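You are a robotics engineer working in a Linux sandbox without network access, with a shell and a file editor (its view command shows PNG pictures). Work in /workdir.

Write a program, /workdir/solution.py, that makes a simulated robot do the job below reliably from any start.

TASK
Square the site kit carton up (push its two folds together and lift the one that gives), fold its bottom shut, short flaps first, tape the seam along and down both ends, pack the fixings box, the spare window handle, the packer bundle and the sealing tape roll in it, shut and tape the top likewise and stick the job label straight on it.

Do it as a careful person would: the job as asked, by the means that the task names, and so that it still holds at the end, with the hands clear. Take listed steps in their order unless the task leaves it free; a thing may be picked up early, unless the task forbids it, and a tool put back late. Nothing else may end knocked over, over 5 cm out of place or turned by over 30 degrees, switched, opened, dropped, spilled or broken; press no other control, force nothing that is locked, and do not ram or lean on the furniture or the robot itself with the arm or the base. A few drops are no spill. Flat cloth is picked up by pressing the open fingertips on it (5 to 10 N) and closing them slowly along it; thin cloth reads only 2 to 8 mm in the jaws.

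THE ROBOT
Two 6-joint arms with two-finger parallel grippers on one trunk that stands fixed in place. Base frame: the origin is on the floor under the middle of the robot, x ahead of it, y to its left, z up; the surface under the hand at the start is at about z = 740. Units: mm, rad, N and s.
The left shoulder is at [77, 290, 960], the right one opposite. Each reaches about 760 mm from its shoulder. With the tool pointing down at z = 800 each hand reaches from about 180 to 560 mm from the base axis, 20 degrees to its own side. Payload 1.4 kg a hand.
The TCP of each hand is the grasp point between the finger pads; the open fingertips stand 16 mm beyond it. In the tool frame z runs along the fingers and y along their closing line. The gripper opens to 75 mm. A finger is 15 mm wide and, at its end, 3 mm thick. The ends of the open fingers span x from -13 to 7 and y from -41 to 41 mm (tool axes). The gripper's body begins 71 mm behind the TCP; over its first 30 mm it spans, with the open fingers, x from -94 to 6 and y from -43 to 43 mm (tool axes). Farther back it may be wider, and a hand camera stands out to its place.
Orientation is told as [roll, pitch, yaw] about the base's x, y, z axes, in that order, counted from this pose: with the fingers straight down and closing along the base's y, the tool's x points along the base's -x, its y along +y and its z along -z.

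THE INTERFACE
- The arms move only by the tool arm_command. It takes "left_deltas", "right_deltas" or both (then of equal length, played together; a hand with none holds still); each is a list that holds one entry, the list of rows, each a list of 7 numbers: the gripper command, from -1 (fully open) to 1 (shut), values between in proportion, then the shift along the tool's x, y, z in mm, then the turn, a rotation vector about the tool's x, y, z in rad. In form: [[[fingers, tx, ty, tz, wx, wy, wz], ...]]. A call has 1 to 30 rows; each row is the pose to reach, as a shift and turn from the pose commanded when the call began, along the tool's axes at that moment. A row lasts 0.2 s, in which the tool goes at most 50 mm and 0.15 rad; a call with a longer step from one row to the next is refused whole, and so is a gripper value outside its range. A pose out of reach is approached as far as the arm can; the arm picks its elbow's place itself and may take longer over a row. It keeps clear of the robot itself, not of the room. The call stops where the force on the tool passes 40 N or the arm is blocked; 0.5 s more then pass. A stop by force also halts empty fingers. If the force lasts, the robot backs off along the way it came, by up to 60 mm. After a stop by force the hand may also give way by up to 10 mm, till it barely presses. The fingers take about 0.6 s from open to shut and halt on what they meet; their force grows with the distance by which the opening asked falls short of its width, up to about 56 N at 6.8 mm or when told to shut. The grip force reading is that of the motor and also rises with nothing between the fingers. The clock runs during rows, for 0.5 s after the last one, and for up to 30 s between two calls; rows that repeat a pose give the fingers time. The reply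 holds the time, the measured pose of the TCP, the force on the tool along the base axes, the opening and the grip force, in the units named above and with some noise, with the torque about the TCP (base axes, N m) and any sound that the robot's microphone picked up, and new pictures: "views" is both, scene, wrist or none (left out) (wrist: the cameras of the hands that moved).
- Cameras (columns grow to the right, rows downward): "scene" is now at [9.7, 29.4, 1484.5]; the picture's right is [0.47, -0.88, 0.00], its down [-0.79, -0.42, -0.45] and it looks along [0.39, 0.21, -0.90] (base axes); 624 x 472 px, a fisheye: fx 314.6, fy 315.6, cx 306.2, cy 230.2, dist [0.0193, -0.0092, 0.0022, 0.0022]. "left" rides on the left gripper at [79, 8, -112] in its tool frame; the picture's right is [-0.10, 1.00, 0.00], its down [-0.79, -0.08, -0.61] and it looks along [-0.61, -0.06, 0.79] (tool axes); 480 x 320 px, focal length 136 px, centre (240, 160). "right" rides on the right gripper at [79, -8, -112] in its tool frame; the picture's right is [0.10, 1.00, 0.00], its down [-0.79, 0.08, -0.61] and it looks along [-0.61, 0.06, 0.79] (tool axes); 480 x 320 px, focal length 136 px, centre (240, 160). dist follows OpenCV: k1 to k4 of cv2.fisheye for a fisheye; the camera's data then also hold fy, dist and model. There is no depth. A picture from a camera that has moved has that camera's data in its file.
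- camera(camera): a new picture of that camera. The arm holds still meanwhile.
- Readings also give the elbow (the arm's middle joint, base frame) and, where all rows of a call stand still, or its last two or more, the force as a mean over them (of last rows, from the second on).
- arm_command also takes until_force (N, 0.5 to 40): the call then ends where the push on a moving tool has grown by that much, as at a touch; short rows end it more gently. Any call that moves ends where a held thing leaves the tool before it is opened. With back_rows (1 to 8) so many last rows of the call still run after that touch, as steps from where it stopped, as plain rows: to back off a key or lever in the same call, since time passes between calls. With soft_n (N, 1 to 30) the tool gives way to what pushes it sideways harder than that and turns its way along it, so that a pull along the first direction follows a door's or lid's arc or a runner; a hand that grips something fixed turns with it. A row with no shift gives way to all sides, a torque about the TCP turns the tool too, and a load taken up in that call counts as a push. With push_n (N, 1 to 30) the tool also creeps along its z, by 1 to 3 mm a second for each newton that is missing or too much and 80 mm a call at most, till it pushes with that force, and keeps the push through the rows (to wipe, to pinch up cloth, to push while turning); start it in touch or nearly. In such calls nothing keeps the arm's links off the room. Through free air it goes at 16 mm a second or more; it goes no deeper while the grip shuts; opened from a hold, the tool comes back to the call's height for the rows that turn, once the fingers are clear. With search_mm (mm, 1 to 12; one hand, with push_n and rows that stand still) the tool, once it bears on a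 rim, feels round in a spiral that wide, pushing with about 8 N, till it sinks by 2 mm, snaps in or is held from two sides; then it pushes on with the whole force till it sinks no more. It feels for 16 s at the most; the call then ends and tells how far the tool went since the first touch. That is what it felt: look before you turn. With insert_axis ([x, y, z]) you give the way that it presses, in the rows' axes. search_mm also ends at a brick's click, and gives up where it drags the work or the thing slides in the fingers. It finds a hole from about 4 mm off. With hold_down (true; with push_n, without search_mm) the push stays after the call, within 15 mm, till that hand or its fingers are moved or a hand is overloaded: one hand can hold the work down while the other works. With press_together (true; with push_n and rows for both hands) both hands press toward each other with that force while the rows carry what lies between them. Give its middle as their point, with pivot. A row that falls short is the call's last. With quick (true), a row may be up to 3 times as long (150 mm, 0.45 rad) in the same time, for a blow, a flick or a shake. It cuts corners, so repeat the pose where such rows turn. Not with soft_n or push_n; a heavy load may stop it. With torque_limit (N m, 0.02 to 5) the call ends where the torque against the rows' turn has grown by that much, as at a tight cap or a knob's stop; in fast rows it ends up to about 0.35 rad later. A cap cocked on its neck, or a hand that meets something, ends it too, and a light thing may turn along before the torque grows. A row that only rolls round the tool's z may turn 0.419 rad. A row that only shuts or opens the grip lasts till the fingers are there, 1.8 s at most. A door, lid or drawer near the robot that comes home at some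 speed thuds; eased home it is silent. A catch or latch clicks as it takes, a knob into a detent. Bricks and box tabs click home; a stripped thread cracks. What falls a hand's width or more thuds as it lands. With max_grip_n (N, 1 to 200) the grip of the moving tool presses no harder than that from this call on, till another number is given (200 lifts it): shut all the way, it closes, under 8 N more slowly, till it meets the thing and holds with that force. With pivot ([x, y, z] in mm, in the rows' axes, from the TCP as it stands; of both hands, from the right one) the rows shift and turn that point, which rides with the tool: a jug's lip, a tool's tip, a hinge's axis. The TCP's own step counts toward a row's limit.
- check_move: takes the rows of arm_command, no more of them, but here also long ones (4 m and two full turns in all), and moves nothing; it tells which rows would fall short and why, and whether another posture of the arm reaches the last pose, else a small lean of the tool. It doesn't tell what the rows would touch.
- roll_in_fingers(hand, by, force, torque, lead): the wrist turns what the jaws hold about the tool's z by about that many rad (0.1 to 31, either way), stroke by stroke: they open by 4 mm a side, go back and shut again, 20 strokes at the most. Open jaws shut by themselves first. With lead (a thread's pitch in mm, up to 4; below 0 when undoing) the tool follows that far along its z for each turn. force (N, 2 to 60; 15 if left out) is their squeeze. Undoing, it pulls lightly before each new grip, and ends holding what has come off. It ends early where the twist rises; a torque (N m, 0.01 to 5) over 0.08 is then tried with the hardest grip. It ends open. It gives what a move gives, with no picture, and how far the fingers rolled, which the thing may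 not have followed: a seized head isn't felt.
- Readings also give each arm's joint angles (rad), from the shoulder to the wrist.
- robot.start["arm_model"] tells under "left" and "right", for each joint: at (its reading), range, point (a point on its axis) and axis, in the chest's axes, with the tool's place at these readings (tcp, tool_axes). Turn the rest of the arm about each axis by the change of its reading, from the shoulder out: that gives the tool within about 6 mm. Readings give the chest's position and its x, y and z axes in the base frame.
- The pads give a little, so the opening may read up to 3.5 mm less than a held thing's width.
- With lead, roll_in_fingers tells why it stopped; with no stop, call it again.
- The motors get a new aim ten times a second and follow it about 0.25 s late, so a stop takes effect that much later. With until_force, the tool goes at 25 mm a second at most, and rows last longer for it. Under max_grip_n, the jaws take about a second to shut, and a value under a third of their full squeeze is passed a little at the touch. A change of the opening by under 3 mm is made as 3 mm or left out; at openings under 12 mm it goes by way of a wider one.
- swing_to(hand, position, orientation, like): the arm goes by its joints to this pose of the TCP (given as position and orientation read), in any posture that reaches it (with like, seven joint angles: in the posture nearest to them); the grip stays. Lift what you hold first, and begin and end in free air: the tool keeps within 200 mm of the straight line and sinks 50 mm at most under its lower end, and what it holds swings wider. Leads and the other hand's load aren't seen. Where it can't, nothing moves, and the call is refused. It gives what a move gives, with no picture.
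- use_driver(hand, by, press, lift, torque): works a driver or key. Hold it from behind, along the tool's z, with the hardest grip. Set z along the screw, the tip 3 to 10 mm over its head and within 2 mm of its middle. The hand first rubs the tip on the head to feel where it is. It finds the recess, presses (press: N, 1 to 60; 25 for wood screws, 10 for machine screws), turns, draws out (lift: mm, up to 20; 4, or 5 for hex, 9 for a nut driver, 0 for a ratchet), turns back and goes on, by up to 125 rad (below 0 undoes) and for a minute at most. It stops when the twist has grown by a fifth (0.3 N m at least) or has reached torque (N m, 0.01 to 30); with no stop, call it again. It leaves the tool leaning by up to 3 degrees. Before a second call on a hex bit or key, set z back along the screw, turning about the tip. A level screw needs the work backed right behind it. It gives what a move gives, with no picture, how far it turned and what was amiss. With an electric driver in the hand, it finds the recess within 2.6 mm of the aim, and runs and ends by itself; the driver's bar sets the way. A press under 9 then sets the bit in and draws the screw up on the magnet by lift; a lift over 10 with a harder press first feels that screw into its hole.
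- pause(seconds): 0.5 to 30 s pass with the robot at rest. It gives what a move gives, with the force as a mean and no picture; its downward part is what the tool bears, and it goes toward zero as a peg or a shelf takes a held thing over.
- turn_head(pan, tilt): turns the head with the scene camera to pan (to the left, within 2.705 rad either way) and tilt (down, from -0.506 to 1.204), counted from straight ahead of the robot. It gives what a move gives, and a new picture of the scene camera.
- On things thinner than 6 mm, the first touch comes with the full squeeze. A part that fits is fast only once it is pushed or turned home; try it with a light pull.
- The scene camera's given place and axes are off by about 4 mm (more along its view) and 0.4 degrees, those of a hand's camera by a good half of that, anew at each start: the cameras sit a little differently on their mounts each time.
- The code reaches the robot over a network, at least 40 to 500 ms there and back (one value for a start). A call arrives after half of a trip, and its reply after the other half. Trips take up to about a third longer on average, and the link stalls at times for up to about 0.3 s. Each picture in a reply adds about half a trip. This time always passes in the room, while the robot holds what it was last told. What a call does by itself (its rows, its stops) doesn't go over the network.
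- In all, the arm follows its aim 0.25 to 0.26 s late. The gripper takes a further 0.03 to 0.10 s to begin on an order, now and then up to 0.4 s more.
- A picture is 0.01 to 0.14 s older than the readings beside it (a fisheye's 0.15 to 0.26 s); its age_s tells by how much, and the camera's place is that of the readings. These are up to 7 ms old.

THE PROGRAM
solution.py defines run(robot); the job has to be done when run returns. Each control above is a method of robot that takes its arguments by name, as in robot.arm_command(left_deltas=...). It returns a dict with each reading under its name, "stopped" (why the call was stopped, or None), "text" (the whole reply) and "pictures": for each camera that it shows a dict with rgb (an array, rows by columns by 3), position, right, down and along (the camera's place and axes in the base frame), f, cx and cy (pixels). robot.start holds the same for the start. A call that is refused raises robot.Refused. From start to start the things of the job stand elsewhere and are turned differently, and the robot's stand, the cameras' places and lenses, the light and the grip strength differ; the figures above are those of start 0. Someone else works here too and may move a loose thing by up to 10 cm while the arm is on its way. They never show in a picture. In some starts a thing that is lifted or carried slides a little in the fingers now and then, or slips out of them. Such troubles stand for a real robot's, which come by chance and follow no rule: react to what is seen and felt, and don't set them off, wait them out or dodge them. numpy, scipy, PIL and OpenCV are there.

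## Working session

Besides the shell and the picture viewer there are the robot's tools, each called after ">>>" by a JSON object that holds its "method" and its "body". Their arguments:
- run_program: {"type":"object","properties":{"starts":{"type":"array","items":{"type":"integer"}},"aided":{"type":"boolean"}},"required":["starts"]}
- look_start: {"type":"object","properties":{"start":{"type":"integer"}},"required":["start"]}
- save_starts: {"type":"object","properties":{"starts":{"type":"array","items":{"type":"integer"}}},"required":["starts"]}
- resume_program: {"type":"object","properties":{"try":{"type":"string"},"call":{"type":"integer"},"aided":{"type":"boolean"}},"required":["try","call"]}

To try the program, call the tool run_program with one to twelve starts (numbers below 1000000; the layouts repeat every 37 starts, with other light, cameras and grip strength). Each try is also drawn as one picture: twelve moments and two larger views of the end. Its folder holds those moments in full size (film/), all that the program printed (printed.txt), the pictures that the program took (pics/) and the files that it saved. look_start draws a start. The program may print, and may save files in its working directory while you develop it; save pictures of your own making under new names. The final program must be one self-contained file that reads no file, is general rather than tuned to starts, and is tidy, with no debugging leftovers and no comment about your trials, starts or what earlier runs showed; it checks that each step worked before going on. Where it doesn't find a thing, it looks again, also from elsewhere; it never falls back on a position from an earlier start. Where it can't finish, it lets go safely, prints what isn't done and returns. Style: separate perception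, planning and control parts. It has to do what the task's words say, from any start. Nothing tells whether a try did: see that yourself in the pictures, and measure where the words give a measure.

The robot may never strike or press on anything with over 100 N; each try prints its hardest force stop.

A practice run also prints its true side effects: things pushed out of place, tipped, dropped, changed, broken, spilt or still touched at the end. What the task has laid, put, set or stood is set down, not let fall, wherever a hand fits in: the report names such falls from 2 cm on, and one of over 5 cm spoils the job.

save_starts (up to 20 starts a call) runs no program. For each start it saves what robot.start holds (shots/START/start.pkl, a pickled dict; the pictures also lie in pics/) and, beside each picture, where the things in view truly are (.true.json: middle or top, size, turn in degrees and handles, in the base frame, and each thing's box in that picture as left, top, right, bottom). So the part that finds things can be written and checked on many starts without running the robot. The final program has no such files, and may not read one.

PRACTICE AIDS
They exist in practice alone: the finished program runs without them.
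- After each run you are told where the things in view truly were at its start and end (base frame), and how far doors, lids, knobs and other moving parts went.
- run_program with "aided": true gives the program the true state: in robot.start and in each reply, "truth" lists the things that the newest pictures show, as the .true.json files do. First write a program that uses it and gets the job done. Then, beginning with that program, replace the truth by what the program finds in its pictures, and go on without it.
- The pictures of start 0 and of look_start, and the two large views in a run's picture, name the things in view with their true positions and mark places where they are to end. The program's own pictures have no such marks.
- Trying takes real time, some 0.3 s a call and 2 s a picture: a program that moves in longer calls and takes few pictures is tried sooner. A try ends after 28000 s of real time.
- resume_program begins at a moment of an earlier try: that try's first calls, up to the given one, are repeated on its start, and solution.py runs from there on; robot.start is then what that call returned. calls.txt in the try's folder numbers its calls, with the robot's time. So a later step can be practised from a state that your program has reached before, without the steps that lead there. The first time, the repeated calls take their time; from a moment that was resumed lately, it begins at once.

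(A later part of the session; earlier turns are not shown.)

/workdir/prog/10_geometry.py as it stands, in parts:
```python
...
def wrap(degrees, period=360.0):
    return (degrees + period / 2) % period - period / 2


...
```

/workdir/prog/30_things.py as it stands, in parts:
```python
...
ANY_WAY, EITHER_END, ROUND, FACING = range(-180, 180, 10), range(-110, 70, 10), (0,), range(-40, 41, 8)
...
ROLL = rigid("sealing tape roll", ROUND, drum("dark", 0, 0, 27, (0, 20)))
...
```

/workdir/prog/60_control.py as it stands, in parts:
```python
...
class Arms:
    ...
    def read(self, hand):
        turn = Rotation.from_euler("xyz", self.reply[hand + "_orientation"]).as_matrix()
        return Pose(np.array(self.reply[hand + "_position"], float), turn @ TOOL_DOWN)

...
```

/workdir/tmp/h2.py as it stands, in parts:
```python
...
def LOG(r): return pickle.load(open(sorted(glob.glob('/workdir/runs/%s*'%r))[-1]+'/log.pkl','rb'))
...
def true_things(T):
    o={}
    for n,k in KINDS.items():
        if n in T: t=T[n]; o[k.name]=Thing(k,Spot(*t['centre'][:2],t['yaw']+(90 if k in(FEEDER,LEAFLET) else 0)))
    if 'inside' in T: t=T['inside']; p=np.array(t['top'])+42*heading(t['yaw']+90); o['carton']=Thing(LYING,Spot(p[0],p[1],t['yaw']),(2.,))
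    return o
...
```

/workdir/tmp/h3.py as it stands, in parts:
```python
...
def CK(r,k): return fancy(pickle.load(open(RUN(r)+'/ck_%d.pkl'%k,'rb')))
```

```bash
cd /workdir && cat prog/50_plan.py prog/60_control.py prog/70_job.py prog/90_dev.py prog/95_exp.py build.sh
```

```text
# --------------------------------------------------------------------------------------
# Planning
# --------------------------------------------------------------------------------------

Aim = namedtuple("Aim", "pose force at", defaults=[np.zeros(3), None])  # pushing with force at a point


def surroundings(things):
    """The boxes that the arms have to keep clear of: the bench and these things on it."""
    top = block(BASE, (190, -1200, TABLE - 200), (1200, 1200, TABLE))
    return [top] + [box for thing in things for box in thing.boxes()]


def clearance(hand, q, on_tool, boxes, other_arm=None):
    balls = arm_balls(hand, q, on_tool)
    gaps = [gap_to_boxes(balls, boxes), gap_to_boxes(balls[:-10], TRUNK)]
    if other_arm is not None:
        gaps.append(gap_between_balls(balls, other_arm))
    return min(gaps)


def route(hand, start, goal, on_tool, boxes, other_arm, margin=30.0):
    """Joint angles to pass through on a free way from start to goal, or None."""
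    def room(q):
        return clearance(hand, q, on_tool, boxes, other_arm)

    ends = [(q, room(q) - 3) for q in (start, goal)]

    def free(a, b):
        count = int(np.abs(b - a).max() / 0.05) + 2
        for t in sorted(np.linspace(0, 1, count), key=lambda t: abs(t - 0.5)):
            q = a + (b - a) * t
            if room(q) < min(margin, *(gap + 40 * np.abs(q - end).max() for end, gap in ends)):
                return False
        return True

    def drawn_back(q, up, back):
        p, R = forward(hand, q)
        return np.clip(inverse(hand, Pose(p + up * UP - back * R[:, 2], R)), *(LIMITS + (0.05, -0.05)).T)

    if free(start, goal):
        return [goal]
    trees = [[[end]] for end in (start, goal)]
    for tree, end in zip(trees, (start, goal)):
        for up, back in ((50, 0), (0, 50), (120, 0), (60, 80), (200, 40)):
            if free(end, drawn_back(end, up, back)):
                tree.append([end, drawn_back(end, up, back)])
    for out, home in itertools.product(*trees):
        if free(out[-1], home[-1]):
            return out[1:] + home[::-1]
    chance = np.random.default_rng(0)
    for n in range(500):
        grown, other = trees[n % 2], trees[1 - n % 2]
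        q = start + (goal - start) * chance.random() + chance.normal(size=6) * (0.25 + n / 800)
        way = min(grown, key=lambda way: np.linalg.norm(way[-1] - q))
        if joint_margin(q) > 0.05 and free(way[-1], q):
            grown.append(way + [q])
            for back in sorted(other, key=lambda way: np.linalg.norm(way[-1] - q))[:3]:
                if free(q, back[-1]):
                    out, home = (grown[-1], back) if n % 2 == 0 else (back, grown[-1])
                    return out[1:] + home[::-1]
    return None


def viewpoints(hand):
    """Poses above the bench, in postures like those of the work, for calibrating a hand."""
    s = SIDE[hand]
    return [Pose(np.array([x, y * s, z]), about_z(yaw * s) @ about_y(-pitch) @ about_x(-lean * s)
                 @ TOOL_DOWN @ about_z(roll * s))
            for x, y, z, yaw, pitch, lean, roll in ((370, 330, 930, -70, 0, 0, 0),
                                                    (330, 150, 940, -10, -10, 0, 0),
                                                    (420, 60, 930, 10, 10, 45, -15),
                                                    (500, 130, 920, -20, 40, 0, -80),
                                                    (470, 200, 920, -10, 35, 0, 85))]
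# --------------------------------------------------------------------------------------
# Control
# --------------------------------------------------------------------------------------

class Trouble(Exception):
    """A step did not go as it should."""


Load = namedtuple("Load", "weight centre balls")  # what a hand carries, in its tool's axes
NOTHING = Load(0.0, np.zeros(3), np.zeros((0, 4)))


class Arms:
    """Moves the hands to true poses, making up for their errors and for their softness."""

    def __init__(self, robot):
        self.robot = robot
        self.reply = robot.start
        self.calibration = {hand: Calibration.of(np.zeros(15)) for hand in SIDE}
        self.told = {hand: self.read(hand) for hand in SIDE}
        self.asked = {hand: self.opening(hand) for hand in SIDE}
        self.load = dict.fromkeys(SIDE, NOTHING)
        self.trim = {hand: np.zeros(3) for hand in SIDE}
        self.unsure = set(SIDE)  # hands whose commanded pose is not known exactly
        self.heard = ""

    def read(self, hand):
        turn = Rotation.from_euler("xyz", self.reply[hand + "_orientation"]).as_matrix()
        return Pose(np.array(self.reply[hand + "_position"], float), turn @ TOOL_DOWN)

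    def opening(self, hand):
        return float(self.reply[hand + "_opening"])

    def joints(self, hand):
        return inverse(hand, self.read(hand))

    def pose(self, hand):
        return self.calibration[hand].tool(hand, self.joints(hand))

    def tip(self, hand):
        return point(self.pose(hand), *FINGERTIP)

    def on_tool(self, hand):
        return np.vstack([self.load[hand].balls, hand_balls(max(self.opening(hand), 0.0))])

    def balls(self, hand):
        return arm_balls(hand, inverse(hand, self.pose(hand)), self.on_tool(hand))

    def sag(self, hand, pose):
        weight, centre, _ = self.load[hand]
        return give(hand, inverse(hand, pose), point(pose, *centre)) @ (weight * UP)

    def felt(self, hand, at):
        """The force that the tool puts on something at a point, from how its joints give way."""
        pose = self.pose(hand)
        bent = inverse(hand, self.told[hand]) - self.joints(hand) - self.sag(hand, pose)
        return np.linalg.lstsq(give(hand, inverse(hand, pose), at) / FRICTION[:, None],
                               bent / FRICTION, rcond=None)[0]

    def order(self, hand, aim):
        """The pose to command for an aim."""
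        pose, force, at = aim if isinstance(aim, Aim) else Aim(aim)
        q = self.calibration[hand].readings(hand, Pose(pose.p + self.trim[hand], pose.R))
        q += self.sag(hand, pose)
        if at is not None:
            q += give(hand, inverse(hand, pose), at) @ force
        return forward(hand, within_limits(q))

    def play(self, rows, **options):
        for first in range(0, len(rows), 30):
            part, deltas = rows[first:first + 30], {}
            for hand in part[0]:
                p, R = self.told[hand]
                deltas[hand + "_deltas"] = [[[1 - 2 * self.asked[hand] / WIDE_OPEN,
                                              *(R.T @ (row[hand].p - p)).tolist(),
                                              *turn_between(R, row[hand].R).tolist()] for row in part]]
            self.reply = self.robot.arm_command(**deltas, **options)
            self.told.update(part[-1])
            self.heard += " " + str(self.reply.get("heard") or "")
            short = [f"{key}: {self.reply[key]}" for key in self.reply if "out of reach" in key]
            if self.reply["stopped"] or short:
                self.told = {hand: self.read(hand) for hand in SIDE}
                self.unsure = set(SIDE)
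                raise Trouble(self.reply["stopped"] or short[0])

    def move(self, step=20.0, turn=0.1, stay=0, **paths):
        """Takes each hand through its list of aims, in straight lines and in step with the other."""
        last, rows = dict(self.told), []
        for k in range(max(len(path) for path in paths.values())):
            goal = {hand: self.order(hand, path[min(k, len(path) - 1)]) for hand, path in paths.items()}
            count = math.ceil(max(max(np.linalg.norm(goal[hand].p - last[hand].p) / step,
                                      np.linalg.norm(turn_between(last[hand].R, goal[hand].R)) / turn, 1)
                                  for hand in goal))
            rows += [{hand: reachable(hand, blend(last[hand], goal[hand], n / count)) for hand in goal}
                     for n in range(1, count + 1)]
            last.update(goal)
        self.play(rows + rows[-1:] * stay)

    def settle(self, hand, aim, free=(1, 1, 1), tolerance=1.5, tries=5, step=8.0):
        """Goes to an aim and trims out what friction leaves; free is a weight for each base axis
        or a matrix that keeps the directions to be trimmed."""
        pose = aim.pose if isinstance(aim, Aim) else aim
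        for _ in range(tries):
            self.move(step, 0.05, 1, **{hand: [aim]})
            miss = np.dot(free if np.ndim(free) == 2 else np.diag(free), pose.p - self.pose(hand).p)
            if np.linalg.norm(miss) < tolerance:
                break
            self.trim[hand] = np.clip(self.trim[hand] + np.clip(0.7 * miss, -6, 6), -20, 20)
        return float(np.linalg.norm(miss))

    def fingers(self, force=None, **openings):
        self.asked.update(openings)
        self.play([{hand: self.told[hand] for hand in openings}] * 5,
                  **({"max_grip_n": force} if force else {}))

    def travel(self, hand, goal, boxes):
        """Goes by the joints to a pose, keeping clear of the boxes and of the other arm."""
        self.trim[hand] = np.zeros(3)
        here = within_limits(inverse(hand, self.pose(hand)))
        way = route(hand, here, within_limits(inverse(hand, goal)), self.on_tool(hand), boxes,
                    self.balls(OTHER[hand]))
        if way is None:
            raise Trouble(f"the {hand} hand finds no free way")
        path = []
        for q in way:
            count = int(np.abs(q - here).max() / 0.11) + 2
            shares = [*np.linspace(0, 1, count + 1)[1:-1], 1 - 0.4 / count, 1]
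            path += [forward(hand, here + (q - here) * share) for share in shares]
            here = q
        self.move(25.0 if self.load[hand].weight else 45.0, 0.14, 1, **{hand: path})

    def swing(self, hand, goal):
        """Lets the robot find the way, which also makes the commanded pose known exactly."""
        pose = self.order(hand, goal)
        self.reply = self.robot.swing_to(
            hand=hand, position=pose.p.tolist(), like=np.insert(inverse(hand, pose), 2, 0.0).tolist(),
            orientation=Rotation.from_matrix(pose.R @ TOOL_DOWN).as_euler("xyz").tolist())
        self.told[hand] = pose
        self.unsure.discard(hand)

    def rest(self, boxes, hands=tuple(SIDE)):
        for hand in hands:
            if np.linalg.norm(self.pose(hand).p - resting(hand).p) > 40:
                self.travel(hand, resting(hand), boxes)
            if hand in self.unsure:
                self.swing(hand, resting(hand))


class Eyes:
    """Takes pictures, with the cameras' places set right."""

    AHEAD = -0.12

    def __init__(self, robot, arms):
        self.robot, self.arms = robot, arms
        self.tints, self.pan, self.head_error = {}, None, {}

    def take(self, name):
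        data = self.robot.camera(camera=name)["pictures"][name]
        camera = Camera.of(data)
        balls = np.vstack([self.arms.balls(hand) for hand in SIDE])
        given = camera.pose
        if name in SIDE:
            camera.pose = compose(compose(self.arms.pose(name), seen_from(self.arms.read(name), given)),
                                  self.arms.calibration[name].mount)
        away = np.linalg.norm(balls[:, :3] - camera.pose.p, axis=1) > balls[:, 3] + 60
        picture = Picture(data["rgb"], camera, balls[away], self.tints.get(name))
        self.tints[name] = picture.tint
        return picture, given

    def wrist(self, hand):
        return self.take(hand)[0]

    def sighting(self, hand):
        picture, given = self.take(hand)
        return picture, self.arms.joints(hand), seen_from(self.arms.read(hand), given)

    def head(self, pan=AHEAD):
        if pan != self.pan:
            self.robot.turn_head(pan=pan, tilt=1.05)
            self.pan = pan
        picture, given = self.take("scene")
        picture.camera = picture.camera.at(compose(given, self.head_error or BASE))
        return picture

    def bench(self):
        """Finds the bench, and by it the head camera's error."""
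        for pan in (self.AHEAD, -0.5, 0.3):
            picture = self.head(pan)
            given = picture.camera.pose
            bench, fit = find_bench(picture)
            if fits(fit):
                self.head_error = seen_from(given, picture.camera.pose)
                return bench
        raise Trouble("the bench is not seen")
# --------------------------------------------------------------------------------------
# The job
# --------------------------------------------------------------------------------------

CONTENTS = (FIXINGS, HANDLE, BUNDLE, ROLL)


class Job:
    def __init__(self, robot):
        self.arms = Arms(robot)
        self.eyes = Eyes(robot, self.arms)
        self.bench = None
        self.things = {}  # what lies or stands on the bench, by name

    def others(self, *names):
        return [thing for name, thing in self.things.items() if name not in names]

    def boxes(self, *names):
        return surroundings(self.others(*names))

    def seek(self, thing, picture, radius):
        """Finds a thing: near where it was, anywhere on the bench, then with the head turned."""
        others = self.others(thing.kind.name)
        middle = thing.moved(self.bench.spot._replace(x=self.bench.spot.x - 80))
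        for pan, start, reach in ((None, thing, radius), (None, middle, 660),
                                  (0.3, middle, 660), (-0.6, middle, 660)):
            if reach:
                found = find(picture if pan is None else self.eyes.head(pan), start, others, self.bench, reach)
                if found:
                    return found
        raise Trouble(f"the {thing.kind.name} is not seen")

    def survey(self):
        for hand in SIDE:
            self.arms.swing(hand, resting(hand))
        self.bench = self.eyes.bench()
        picture = self.eyes.head()
        for kind in (LYING, GUN, LEAFLET, FEEDER, *CONTENTS):
            unplaced = Thing(kind, self.bench.spot, (2.0,) if kind is LYING else ())
            self.things[kind.name] = self.seek(unplaced, picture, 0)
        if slots_favour(picture, self.things["carton"]) < 0:
            self.things["carton"] = turned_round(self.things["carton"])

    def calibrate(self):
        for hand in SIDE:
            sightings = []
            for pose in viewpoints(hand):
                self.arms.travel(hand, pose, self.boxes())
                sightings.append(self.eyes.sighting(hand))
            self.arms.rest(self.boxes())
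            self.arms.calibration[hand], fit = fit_hand(hand, sightings, [self.bench, *self.others()])
import pickle, traceback, time
np.set_printoptions(precision=1, suppress=True, linewidth=170)
ALLKINDS={k:v for k,v in list(globals().items()) if isinstance(v,Kind)}
def plain(x):
    if isinstance(x,Kind): return ('#kind',[k for k,v in ALLKINDS.items() if v is x][0])
    if isinstance(x,tuple) and hasattr(x,'_fields'): return ('#nt',type(x).__name__,[plain(v) for v in x])
    if isinstance(x,Camera): return ('#cam',plain(x.pose),x.focal,x.centre,x.distortion)
    if isinstance(x,dict): return {k:plain(v) for k,v in x.items() if k not in ('pictures','robot','arms','eyes','arm_model','text')}
    if isinstance(x,(list,tuple)): return type(x)(plain(v) for v in x)
    return x
def fancy(x):
    if isinstance(x,tuple) and len(x) and isinstance(x[0],str) and x[0][:1]=='#':
        if x[0]=='#kind': return ALLKINDS[x[1]]
        if x[0]=='#cam': return Camera(fancy(x[1]),*x[2:])
        return globals()[x[1]](*[fancy(v) for v in x[2]])
    if isinstance(x,dict): return {k:fancy(v) for k,v in x.items()}
    if isinstance(x,(list,tuple)): return type(x)(fancy(v) for v in x)
    return x
class Spy:
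    def __init__(s,robot): s.r=robot; s.start=robot.start; s.Refused=robot.Refused; s.n=0; s.T={}; s.calls=[]; s.pics=[]; s.notes=[]; s.job=None; s.raw=None
    def __getattr__(s,name):
        def call(**k):
            r=getattr(s.r,name)(**k); s.n+=1; s.raw=r
            for t in r.get('truth') or []: s.T[t['name'].replace('site kit carton ','')]=t
            if 'left_position' in r:
                import sys; f=sys._getframe(1); st=[]
                while f: st.append('%s:%d'%(f.f_code.co_name,f.f_lineno)); f=f.f_back
                s.calls.append(dict(n=s.n,name=name,stack=st[:8],reply=plain({a:b for a,b in r.items() if a!='truth'})))
            return r
        return call
SPY=None
def note(*a):
    SPY.notes.append('#%d '%SPY.n+' '.join('%.2f'%x if isinstance(x,float) else str(x) for x in a))
def say(*a): note(*a); print(SPY.notes[-1])
_take=Eyes.take
def take(self,name):
    p,g=_take(self,name); j=SPY.job
    SPY.pics.append(dict(n=SPY.n,cam=name,rgb=SPY.raw['pictures'][name]['rgb'],picture=p,given=plain(g),things=plain(j.things),bench=plain(j.bench),truth=SPY.raw.get('truth'),step=SPY.step,q={h:self.arms.joints(h) for h in SIDE},read=plain({h:self.arms.read(h) for h in SIDE}),cal=plain(self.arms.calibration)))
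    return p,g
Eyes.take=take
def state(job): return plain(dict(job=vars(job),A=vars(job.arms),E=vars(job.eyes),n=SPY.n,T=SPY.T))
def dump():
    P=[dict(e,picture=None,camera=plain(e['picture'].camera),balls=e['picture'].arms,tint=e['picture'].tint) for e in SPY.pics]
    pickle.dump(dict(pics=P,calls=SPY.calls,notes=SPY.notes),open('log.pkl','wb')); open('notes.txt','w').write('\n'.join(SPY.notes)+'\n')
def run(robot):
    global SPY
    SPY=Spy(robot); job=SPY.job=Job(SPY); at=None; SPY.step=''
    if RESUME:
        d=fancy(pickle.loads(RESUME)); vars(job).update(d['job']); vars(job.arms).update(d['A']); vars(job.eyes).update(d['E']); SPY.n=d['n']; SPY.T=d['T']; at=d['at']
    try:
        for k,(name,step) in enumerate(dev_steps(job)):
            if at is not None and k<=at: continue
            SPY.step=name; t0=time.process_time(); step(); note('== %d %s'%(k,name),'cpu',time.process_time()-t0,'clock',job.arms.reply['clock'])
            pickle.dump(dict(state(job),at=k),open('ck_%d.pkl'%k,'wb'))
            if STOP is not None and k>=STOP: break
        say('ended after',k,name)
    except Exception as e:
        say('FAILED in',k,name,repr(e)); note(traceback.format_exc()); print(traceback.format_exc().splitlines()[-3])
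    finally: dump()
def hovers(job):
    A=job.arms; job.eyes.head()
    for h,names in (('left',[k.name for k in CONTENTS]),('right',['tape gun'])):
        for n in names:
            t=job.things[n]; c=[]
            for yaw in (0,180):
                for tl in (0,-15,15,-30,30):
                    P=Pose(point(t.frame,-20 if h=='right' else 0,0,150 if h=='right' else 110),about_z(t.spot.yaw+yaw)@about_y(tl)@TOOL_DOWN); c.append((min(joint_margin(inverse(h,P)),0.2)-abs(tl)/1000,P))
            m,P=max(c,key=lambda c:c[0])
            if m>0.03 and clearance(h,inverse(h,P),hand_balls(75),job.boxes())>15:
                A.travel(h,P,job.boxes()); job.eyes.wrist(h)
        A.rest(job.boxes())
def dev_steps(job): return [('survey',job.survey),('calibrate',job.calibrate),('hovers',lambda:hovers(job))]
#!/bin/sh
# build.sh final | build.sh dev [STOP [RUN CK]]
if [ "$1" = final ]; then cat prog/[0-8]*.py > solution.py; exit; fi
python3 - "$@" <<'P' > tmp/res.py
import sys,glob,pickle
print('STOP=%s'%(sys.argv[2] if len(sys.argv)>2 else None))
if len(sys.argv)>4:
    r=sorted(glob.glob('runs/%s*'%sys.argv[3]))[-1]; b=open(r+'/ck_%s.pkl'%sys.argv[4],'rb').read()
    print('RESUME=%r'%b); print(r,'call',pickle.loads(b)['n'],file=sys.stderr)
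else: print('RESUME=None')
P
cat prog/[0-9]*.py tmp/res.py > solution.py; python3 -m py_compile solution.py
```

```bash
cd /workdir && cat tmp/h2.py tmp/h3.py; ls runs | tail -5; ls runs/$(ls runs | tail -1) | head -30
```

```text
import pickle, sys, glob, json, time
from PIL import Image
for f in sorted(glob.glob('/workdir/prog/[0-8]*.py')): exec(compile(open(f).read(),f,'exec'))
np.set_printoptions(precision=2, suppress=True, linewidth=160)
def LOG(r): return pickle.load(open(sorted(glob.glob('/workdir/runs/%s*'%r))[-1]+'/log.pkl','rb'))
def save(ims,cols,name='/workdir/tmp/m.png'):
    H=max(i.shape[0] for i in ims); W=max(i.shape[1] for i in ims); ims=[np.pad(i,((0,H-i.shape[0]),(0,W-i.shape[1]),(0,0))) for i in ims]
    while len(ims)%cols: ims.append(ims[0]*0)
    Image.fromarray(np.vstack([np.hstack(ims[i:i+cols]) for i in range(0,len(ims),cols)])).save(name)
def text(im,s,y=12): cv2.putText(im,s,(2,y),0,.42,(255,0,255),1); return im
def rect(pic,c,yaw,z,w,h,mm=0.5,cam=None,grid=20):
    cam=cam or Camera.of(pic); u,v=np.meshgrid(np.arange(-w/2,w/2,mm),-np.arange(-h/2,h/2,mm))
    P=np.array([c[0],c[1],z])+u[...,None]*heading(yaw)+v[...,None]*heading(yaw+90); uv=cam.project(P).astype(np.float32)
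    im=cv2.remap(pic['rgb'],uv[...,0],uv[...,1],cv2.INTER_CUBIC)
    if grid:
        for x in np.arange(-400,401,grid):
            for y in np.arange(-400,401,grid): cv2.circle(im,(int((x+w/2)/mm),int((h/2-y)/mm)),1 if x or y else 2,(0,0,255),-1)
    return im
def TR(e): return {t['name'].replace('site kit carton ',''):t for t in e['truth']}
def balls_of(last):
    B=[]
    for h in SIDE:
        R=Rotation.from_euler('xyz',last[h+'_orientation']).as_matrix()@TOOL_DOWN
        B.append(arm_balls(h,inverse(h,Pose(np.array(last[h+'_position']),R)),hand_balls(last[h+'_opening'])))
    return np.vstack(B)
def PIC(e):
    cam=Camera.of(e['pic']); B=balls_of(e['last']); B=B[np.linalg.norm(B[:,:3]-cam.pose.p,axis=1)>B[:,3]+40]
    return Picture(e['pic']['rgb'],cam,B)
KINDS={'fixings box':FIXINGS,'spare window handle':HANDLE,'packer bundle':BUNDLE,'sealing tape roll':ROLL,'red tape gun':GUN,'job label':FEEDER,'leaflet':LEAFLET}
def true_things(T):
    o={}
    for n,k in KINDS.items():
        if n in T: t=T[n]; o[k.name]=Thing(k,Spot(*t['centre'][:2],t['yaw']+(90 if k in(FEEDER,LEAFLET) else 0)))
    if 'inside' in T: t=T['inside']; p=np.array(t['top'])+42*heading(t['yaw']+90); o['carton']=Thing(LYING,Spot(p[0],p[1],t['yaw']),(2.,))
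    return o
def draw(pic,things,S=2,box=None):
    im=cv2.resize(np.clip(pic.rgb,0,255).astype(np.uint8),None,fx=S,fy=S,interpolation=cv2.INTER_CUBIC)
    for t in things:
        so=t.solids(); o=Outline(pic,so,solids_of([u for u in things if u is not t and u.kind is not BENCH]))
        if not len(o.solid): continue
        n,e,ok=find_edges(pic,o,so,pic.camera,3); px=pic.camera.project(o.places(so)); ok&=np.linalg.norm(px-e,axis=1)<1.6
        for p,k in zip(px,ok): cv2.circle(im,tuple(((p+0.5)*S-0.5).round().astype(int)),1 if S>2 else 0,(0,0,255) if k else (255,0,0),-1)
    return im if box is None else im[box[1]*S:box[3]*S,box[0]*S:box[2]*S]
exec(open('/workdir/tmp/h2.py').read())
_s=open('/workdir/prog/90_dev.py').read(); exec(_s[:_s.index('class Spy')])
def note(*a): pass
say=print
def RUN(r): return sorted(glob.glob('/workdir/runs/%s*'%r))[-1]
def PICS(r): return LOG(r)['pics']
def P3(e):
    p=Picture(e['rgb'],fancy(e['camera']),e['balls'],e['tint']); return p
def TT(e): return {t['name'].replace('site kit carton ',''):t for t in e['truth'] or []}
def CK(r,k): return fancy(pickle.load(open(RUN(r)+'/ck_%d.pkl'%k,'rb')))
052_start108
052_start118
052_start119
052_start128
052_start132
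calls.txt
ck_0.pkl
ck_1.pkl
ck_2.pkl
film
film.png
log.pkl
notes.txt
pics
printed.txt
solution.py
```

```bash
cd /workdir && sed -i 's/self.asked = {hand: self.opening(hand) for hand in SIDE}/self.asked = {hand: min(self.opening(hand), WIDE_OPEN) for hand in SIDE}/' prog/60_control.py && cat > tmp/ev.py <<'E'
exec(open('/workdir/tmp/h3.py').read())
for r in sorted(glob.glob('/workdir/runs/052*')):
    r=r.split('/')[-1]; L=LOG(r); P=L['pics']
    try: d=CK(r,0)
    except: continue
    T=true_things(d['T']); th=d['job']['things']
    s=''
    for n,t in th.items():
        if n in T:
            per=180 if t.kind.yaws==EITHER_END else 360
            s+=' %s %.0f,%.0f/%.0f'%(n.split()[-1][:4],t.spot.x-T[n].spot.x,t.spot.y-T[n].spot.y,0 if t.kind is ROLL else wrap(t.spot.yaw-T[n].spot.yaw,per))
    print(r[9:],len(P),s)
E
python3 tmp/ev.py
```

```text
105 18  cart 9,4/-1 gun 13,5/-0 feed 8,4/-0 box 7,3/0 hand 5,5/-0 bund 7,3/-0 roll 7,4/0
106 16  cart 3,3/0 feed 3,3/0 box 4,3/-1 hand 1,2/0 bund 6,3/-1 roll 3,3/0
107 17  cart -0,1/3 feed 1,2/1 box 3,1/1 hand 0,4/-2 bund 1,1/1 roll 1,0/0
108 3  cart 6,3/1 feed 6,3/0 box 6,3/2 hand 7,6/-0 bund 6,3/1 roll 5,3/0
118 16  cart 2,-3/0 feed 2,-3/-1 box 3,-2/0 hand 3,0/-1 bund 2,-2/1 roll 1,-3/0
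119 16  cart 3,3/-1 feed 3,2/1 box 5,3/0 hand 7,3/-2 bund 5,2/-1 roll 4,2/0
128 16  cart 6,4/1 feed 5,5/0 box 5,4/0 hand 8,3/-1 bund 8,5/-1 roll 5,5/0
132 19  cart 2,4/1 feed 3,6/1 box 4,6/1 hand 1,9/-2 bund 1,4/-1 roll 1,6/0
```

```bash
cd /workdir && cat src/base0.py src/gun0.py exp_sq.py exp_turn.py
```

```text
import numpy as np, pickle
from scipy.spatial.transform import Rotation as Rot
np.set_printoptions(precision=2, suppress=True, linewidth=160)
DRY=False; QUIET=[]
R0 = np.diag([-1.0, 1.0, -1.0])
UP=np.array([0,0,1.0])
def unit(v):
    v=np.asarray(v,float); return v/np.linalg.norm(v)
def rpy(o): return Rot.from_euler('xyz', o).as_matrix() @ R0
def to_rpy(R): return Rot.from_matrix(R @ R0.T).as_euler('xyz')
def rv(R): return Rot.from_matrix(R).as_rotvec()
def rot(v): return Rot.from_rotvec(v).as_matrix()
def frame(z, xh):
    z=unit(z); x=unit(np.array(xh,float)-np.dot(xh,z)*z); return np.array([x,np.cross(z,x),z]).T
def framey(z, yh):
    z=unit(z); y=unit(np.array(yh,float)-np.dot(yh,z)*z); return np.array([np.cross(y,z),y,z]).T
rad=np.radians
class Bot:
    def __init__(s, robot):
        s.r=robot; s.last=robot.start; s.log=[]; s.n=0; s.T={}
        s.cmd={h:(np.array(s.last[h+'_position'],float), rpy(s.last[h+'_orientation'])) for h in ('left','right')}
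        s.g={h:1-s.last[h+'_opening']/37.5 for h in ('left','right')}
        s.note(s.last); s.v={}; s.at=None
        if RESUME:
            d=pickle.loads(RESUME); s.cmd,s.g,s.T,s.v,s.n,s.at,s.last=d['cmd'],d['g'],d['T'],d['v'],d['n'],d['at'],d['last']
    def ck(s,name):
        pickle.dump(dict(cmd=s.cmd,g=s.g,T=s.T,v=s.v,n=s.n,at=name,last={k:v for k,v in s.last.items() if k not in('pictures','truth','text')}),open('ck_%s.pkl'%name,'wb')); print('== ck',name,s.n)
    def do(s,name,f,*a,**k):
        if s.at:
            if s.at==name: s.at=None
            return
        f(s,*a,**k); s.ck(name)
    def head(s,pan,tilt):
        s.last=s.r.turn_head(pan=pan,tilt=tilt); s.n+=1; s.note(s.last)
    def wait(s,t):
        s.last=s.r.pause(seconds=t); s.n+=1
    def guess(s,h):
        p,R=s.pose(h); q=ik(h,p,R); W=np.r_[s.last[h+'_force'],s.last[h+'_torque']]
        return fk(h,q-jac(h,q).T@W/KP)[:2]
    def note(s,r):
        for t in r.get('truth') or []: s.T[t['name'].replace('site kit carton ','')]=t
    def pose(s,h): return np.array(s.last[h+'_position'],float), rpy(s.last[h+'_orientation'])
    def go(s,step=30,astep=0.12,left=None,right=None,hold=0,**kw):
        ways={h:(w if isinstance(w,list) else [w]) for h,w in (('left',left),('right',right)) if w is not None}
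        N=max(len(w) for w in ways.values()); cur=dict(s.cmd); seq=[]
        for k in range(N):
            tg={h:w[min(k,len(w)-1)] for h,w in ways.items()}
            n=1
            for h,(p,R) in tg.items():
                n=max(n,int(np.ceil(np.linalg.norm(p-cur[h][0])/step)),int(np.ceil(np.linalg.norm(rv(cur[h][1].T@R))/astep)))
            for i in range(1,n+1):
                seq.append({h:(cur[h][0]+(np.array(p,float)-cur[h][0])*i/n,cur[h][1]@rot(rv(cur[h][1].T@R)*i/n)) for h,(p,R) in tg.items()})
            cur.update(seq[-1])
        seq+=[seq[-1]]*hold
        for h in ways:
            m=min(margin(h,*e[h]) for e in seq)
            if m<0.0: print('   !margin',h,round(m,2),seq[-1][h][0])
        while seq:
            part,seq=seq[:30],seq[30:]
            a={}
            for h in ways:
                pc,Rc=s.cmd[h]
                a[h+'_deltas']=[[[float(x) for x in (s.g[h],*(Rc.T@(e[h][0]-pc)),*rv(Rc.T@e[h][1]))] for e in part]]
            s.last=s.r.arm_command(**a,**kw); s.n+=1
            s.cmd.update(part[-1])
            for k in s.last:
                if 'out of reach' in k or ('hear' in k and 'rip' not in str(s.last[k])): print('   NOTE',k,s.last[k])
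                if 'out of reach' in k: s.cmd[k.split()[0]]=s.guess(k.split()[0])
            if s.last['stopped']:
                print('STOP',s.last['stopped'])
                if 'measured one' in s.last['stopped']:
                    for h in s.cmd: s.cmd[h]=s.pose(h)
                break
        return s.last
    def grip(s,n=3,left=None,right=None,**kw):
        a={}
        for h,w in (('left',left),('right',right)):
            if w is not None:
                s.g[h]=float(np.clip(1-w/37.5,-1,1)); a[h+'_deltas']=[[[s.g[h],0,0,0,0,0,0]]*n]
        s.last=s.r.arm_command(**a,**kw); s.n+=1; return s.last
    def snap(s,c='scene',tag=''):
        r=s.r.camera(camera=c); s.note(r); s.n+=1
        s.log.append(dict(tag=tag,cam=c,pic=r['pictures'][c],truth=r.get('truth'),last={k:v for k,v in s.last.items() if k!='pictures'},cmd=dict(s.cmd)))
        pickle.dump(s.log,open('log.pkl','wb'))
        o=''
        for t in r.get('truth') or []:
            n=t['name'].replace('site kit carton ','')
            if 'now' in t and (t['now']>0.9 or n=='left wall') and n not in ('back wall','right wall'): o+=' %s=%d'%(''.join(w[0] for w in n.split()),t['now'])
            if n=='inside': o+=' in%s/%d'%(np.array(t['top']),t['yaw'])
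        if not QUIET: print('#%d %s [%s]%s'%(s.n,tag,c,o))
        return r
    def st(s,tag=''):
        o='#%d %s'%(s.n,tag)
        for h in ('left','right'):
            p,R=s.pose(h); o+=' | %s p%s d%s F%s o%.0f'%(h[0],p.round(),(p-s.cmd[h][0]).round(),np.round(s.last[h+'_force'],0),s.last[h+'_opening'])
        print(o.replace('. ',' ').replace('.]',']').replace('  ',' '), s.last.get('sound',''))
    def feel(s,h,at,*known):
        "force that the tool puts on things at a point"
        qm=np.delete(s.last[h+'_joint angles'],2); dq=ik(h,*s.cmd[h])-ik(h,*s.pose(h))
        for F,p in zip(known[::2],known[1::2]): dq=dq-jac(h,qm,p)[:3].T@F/KP
        w=1/np.array([10,22,20,18,14,10.]); A=jac(h,qm,at)[:3].T/KP[:,None]
        return np.linalg.lstsq(A*w[:,None],dq*w,rcond=None)[0]
ROLLER=np.array([141.5,-50.5,0])
def gun_grip(g,ug=-60,rev=False):
    z=np.array([np.sin(g),0,-np.cos(g)]); y=np.array([0,-1.0 if rev else 1.0,0])
    return np.array([ug,-16.5,0]), np.array([np.cross(y,z),y,z]).T
def gun_axes(t,beta):
    u=-(np.cos(beta)*t+np.sin(beta)*UP); w=np.cross(UP,t); return np.array([u,np.cross(w,u),w]).T
def gun_tool(roller,G,grip): return roller+G@(grip[0]-ROLLER), G@grip[1]
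TIP=np.array([-3,0,16.])
def square(b,over=143,log=True):
    robot=b.r
    b.head(-0.2,1.0)
    b.g['left']=b.g['right']=1
    tp=lambda h:b.pose(h)[0]+b.pose(h)[1]@TIP
    t=b.T['inside']; a=rad(t['yaw']); ex=np.array([np.cos(a),np.sin(a),0]); ey=np.cross(UP,ex)
    o=np.array(t['top'])*[1,1,0]+42*ey+740*UP
    A=o-110*ex; B=o+110*ex; C=B+150*ex
    def L(p,F=0*UP,tL=35):
        RL=framey(-UP*np.cos(rad(tL))+ex*np.sin(rad(tL))+0.1*ey,-ex); return load('left',p-RL@TIP,RL,F,p)
    def Rr(p,F=0*UP,tR=12,s=0,ty=0.1):
        RR=framey(-UP*np.cos(rad(tR))-ex*np.sin(rad(tR))+ty*ey,-ex); return load('right',p-RR@(TIP+[0,0.42*s,-s]),RR,F,p)
    b.go(left=L(A-20*ex+50*UP),right=Rr(C+20*ex+50*UP))
    b.go(left=L(A-18*ex+2*UP,-3*UP),right=Rr(C+18*ex+2*UP,-3*UP),step=8)
    a=A+(tp('left')-A)*UP; c=C+(tp('right')-C)*UP
    b.go(left=L(a+10*ex,3*ex-3*UP),right=Rr(c-10*ex,-3*ex-3*UP),step=4)
    a=tp('left'); c=tp('right')
    b.go(left=L(a,18*ex-4*UP),right=Rr(c,-18*ex),step=5); a=tp('left'); c=tp('right')
    arc=lambda th:c+150*((np.cos(rad(th))-1)*ex+np.sin(rad(th))*UP)
    def at(th):
        N=np.interp(th,[0,10,30,60,105,145],[18,16,9,6,5,2]); T=np.interp(th,[0,55],[1,4])
        e=np.cos(rad(th))*ex+np.sin(rad(th))*UP; n=np.cos(rad(th))*UP-np.sin(rad(th))*ex
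        F=-N*e+T*n
        tl=np.interp(th,[40,90],[35,50]); tr=np.interp(th,[30,100],[12,-25]); s=np.interp(th,[20,70],[0,20])
        l=L(a,-(F@ex)*ex-4*UP,tl) if th<=100 else L(a-(th-100)*4*ex+(th-100)*2.5*UP,tL=50)
        return l,Rr(arc(th),F,tr,s,np.interp(th,[30,100],[0.1,0.4]))
    last=0
    for th in (12,30,60,85,100,115,130,over):
        w=[at(x) for x in np.linspace(last,th,6)]; last=th
        b.go(left=[x[0] for x in w],right=[x[1] for x in w],step=6)
        if log: b.st('th%d'%th); b.snap(tag='th%d'%th)
    b.go(right=[at(x)[1] for x in (130,110)]+[Rr(arc(100)+50*UP+20*ex,tR=0,ty=0.4)],step=10); b.snap(tag='free')
Y=np.array([0,1.0,0]); X=np.array([1.0,0,0])
SG={'left':1,'right':-1}
def tipof(b,h): return b.pose(h)[0]+b.pose(h)[1]@TIP
def both(b,f,ts,**kw): return b.go(left=[f('left',t) for t in ts],right=[f('right',t) for t in ts],**kw)
def quarter(b,c0,e0,c1,e1,z1,F=7):
    def clamp(h,c,e,p,out=0,F=0):
        s=SG[h]; f=np.cross(e,UP); d=np.cos(p)*f-np.sin(p)*UP; R=framey(-s*e+d,e); P=c+s*(113.5+out)*e
        return load(h,P-R@TIP,R,-s*F*e,P)
    both(b,lambda h,t:clamp(h,c0+t*UP,e0,rad(35),40),[130,0]); b.st('beside')
    both(b,lambda h,t:clamp(h,c0,e0,rad(35),0,F),[0],step=5); b.st('squeeze'); b.snap(tag='squeeze')
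    def at(h,t):
        c=c0+(c1-c0)*t; c[2]=np.interp(t,[0,.2,.5,.8,1],[c0[2],880,905,900,z1]); 
        return clamp(h,c,unit(e0+(e1-e0)*t),rad(np.interp(t,[0,0.1,0.9,1],[35,35,125,125])),0,F)
    both(b,at,np.linspace(0,.5,6),step=10,astep=0.06); b.snap(tag='mid')
    both(b,at,np.linspace(.5,1,6),step=10,astep=0.06); b.st('down'); b.snap(tag='down')
    c=c1*[1,1,0]+z1*UP
    both(b,lambda h,t:clamp(h,c,e1,rad(125),25),[0],step=6)
    both(b,lambda h,t:clamp(h,c+t[0]*UP,e1,rad(t[1]),60),[(0,120),(60,80)]); b.snap(tag='free')
def shorts(b,c,e,zh,over=135):
    f=np.cross(e,UP)
    def at(h,phi,r=58,F=0,gap=0):
        s=SG[h]; a=rad(phi); n=np.cos(a)*s*e+np.sin(a)*UP; u=np.cos(a)*UP-np.sin(a)*s*e
        P=c*[1,1,0]+zh*UP+110*s*e+r*u+(5+gap)*n-20*f; tl=rad(np.interp(phi,[0,60,130],[50,35,18]))
        R=framey(-np.cos(tl)*UP-np.sin(tl)*s*e,e); return load(h,P-R@TIP,R,-F*n,P)
    both(b,lambda h,t:at(h,0,gap=25),[0]); b.st('ready')
    last=0
    for ph in (45,90,over):
        both(b,lambda h,t:at(h,t,F=min(2,t/20)),np.linspace(last,ph,5),step=6); b.st('ph%d'%ph); b.snap(tag='ph%d'%ph); last=ph
    both(b,lambda h,t:at(h,t,gap=5),[110,80,50],step=10); both(b,lambda h,t:at(h,30,r=90,gap=60),[0]); b.snap(tag='free')
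def jgo(b,h,p,R,n=10,**kw):
    q0=ik(h,*b.cmd[h]); q1=ik(h,p,R)
    return b.go(**{h:[fk(h,q0+(q1-q0)*k/n)[:2] for k in range(1,n+1)]},**kw)
def dirv(d): return np.array([np.cos(rad(d)),np.sin(rad(d)),0])
def carton(b):
    t=b.T['inside']; return np.array(t['top'])*[1,1,0], t['yaw']+180
def yaw_by_pinch(b,c0,a0,c1,a1,ztop):
    def at(t,up=0):
        c=c0+(c1-c0)*t; e=dirv(a0+(a1-a0)*t); n=np.cross(UP,e)
        R=framey(-UP,-n); return c+77*n+(ztop-12+up)*UP,R
    b.grip(right=45); jgo(b,'right',*at(0,45)); b.go(right=at(0),step=10); b.st('over flap')
    b.grip(right=0,n=5,max_grip_n=20); b.st('pinched')
    b.go(right=[at(t,6) for t in np.linspace(0,1,9)]+[at(1,-3)],step=10,astep=0.07); b.st('yawed')
    b.grip(right=45); b.go(right=at(1,45)); b.snap(tag='yawed')
def longs(b,c,a,zh,over=105,F=5):
    e=dirv(a); m=np.cross(e,UP)
    def at(h,phi,r=56,F=0,gap=0):
        s=SG[h]; a=rad(phi); n=np.cos(a)*s*m+np.sin(a)*UP; u=np.cos(a)*UP-np.sin(a)*s*m
        P=c+zh*UP+75*s*m+r*u+(5+gap)*n; tl=rad(np.interp(phi,[0,90],[55,40]))
        R=framey(-np.cos(tl)*UP-np.sin(tl)*s*m,m); return load(h,P-R@TIP,R,-F*n,P)
    b.grip(left=0,right=0)
    both(b,lambda h,t:at(h,0,r=t,gap=40),[110,56]); b.st('ready')
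    last=0
    for ph,f in ((45,4),(90,F),(over,F+3)):
        both(b,lambda h,t:at(h,t,F=min(f,t/10)),np.linspace(last,ph,5),step=6); b.st('ph%d'%ph); b.snap(tag='ph%d'%ph); last=ph
    both(b,lambda h,t:at(h,t,gap=5),[80,50,25],step=10); both(b,lambda h,t:at(h,20,r=90,gap=70),[0]); b.snap(tag='free')
```

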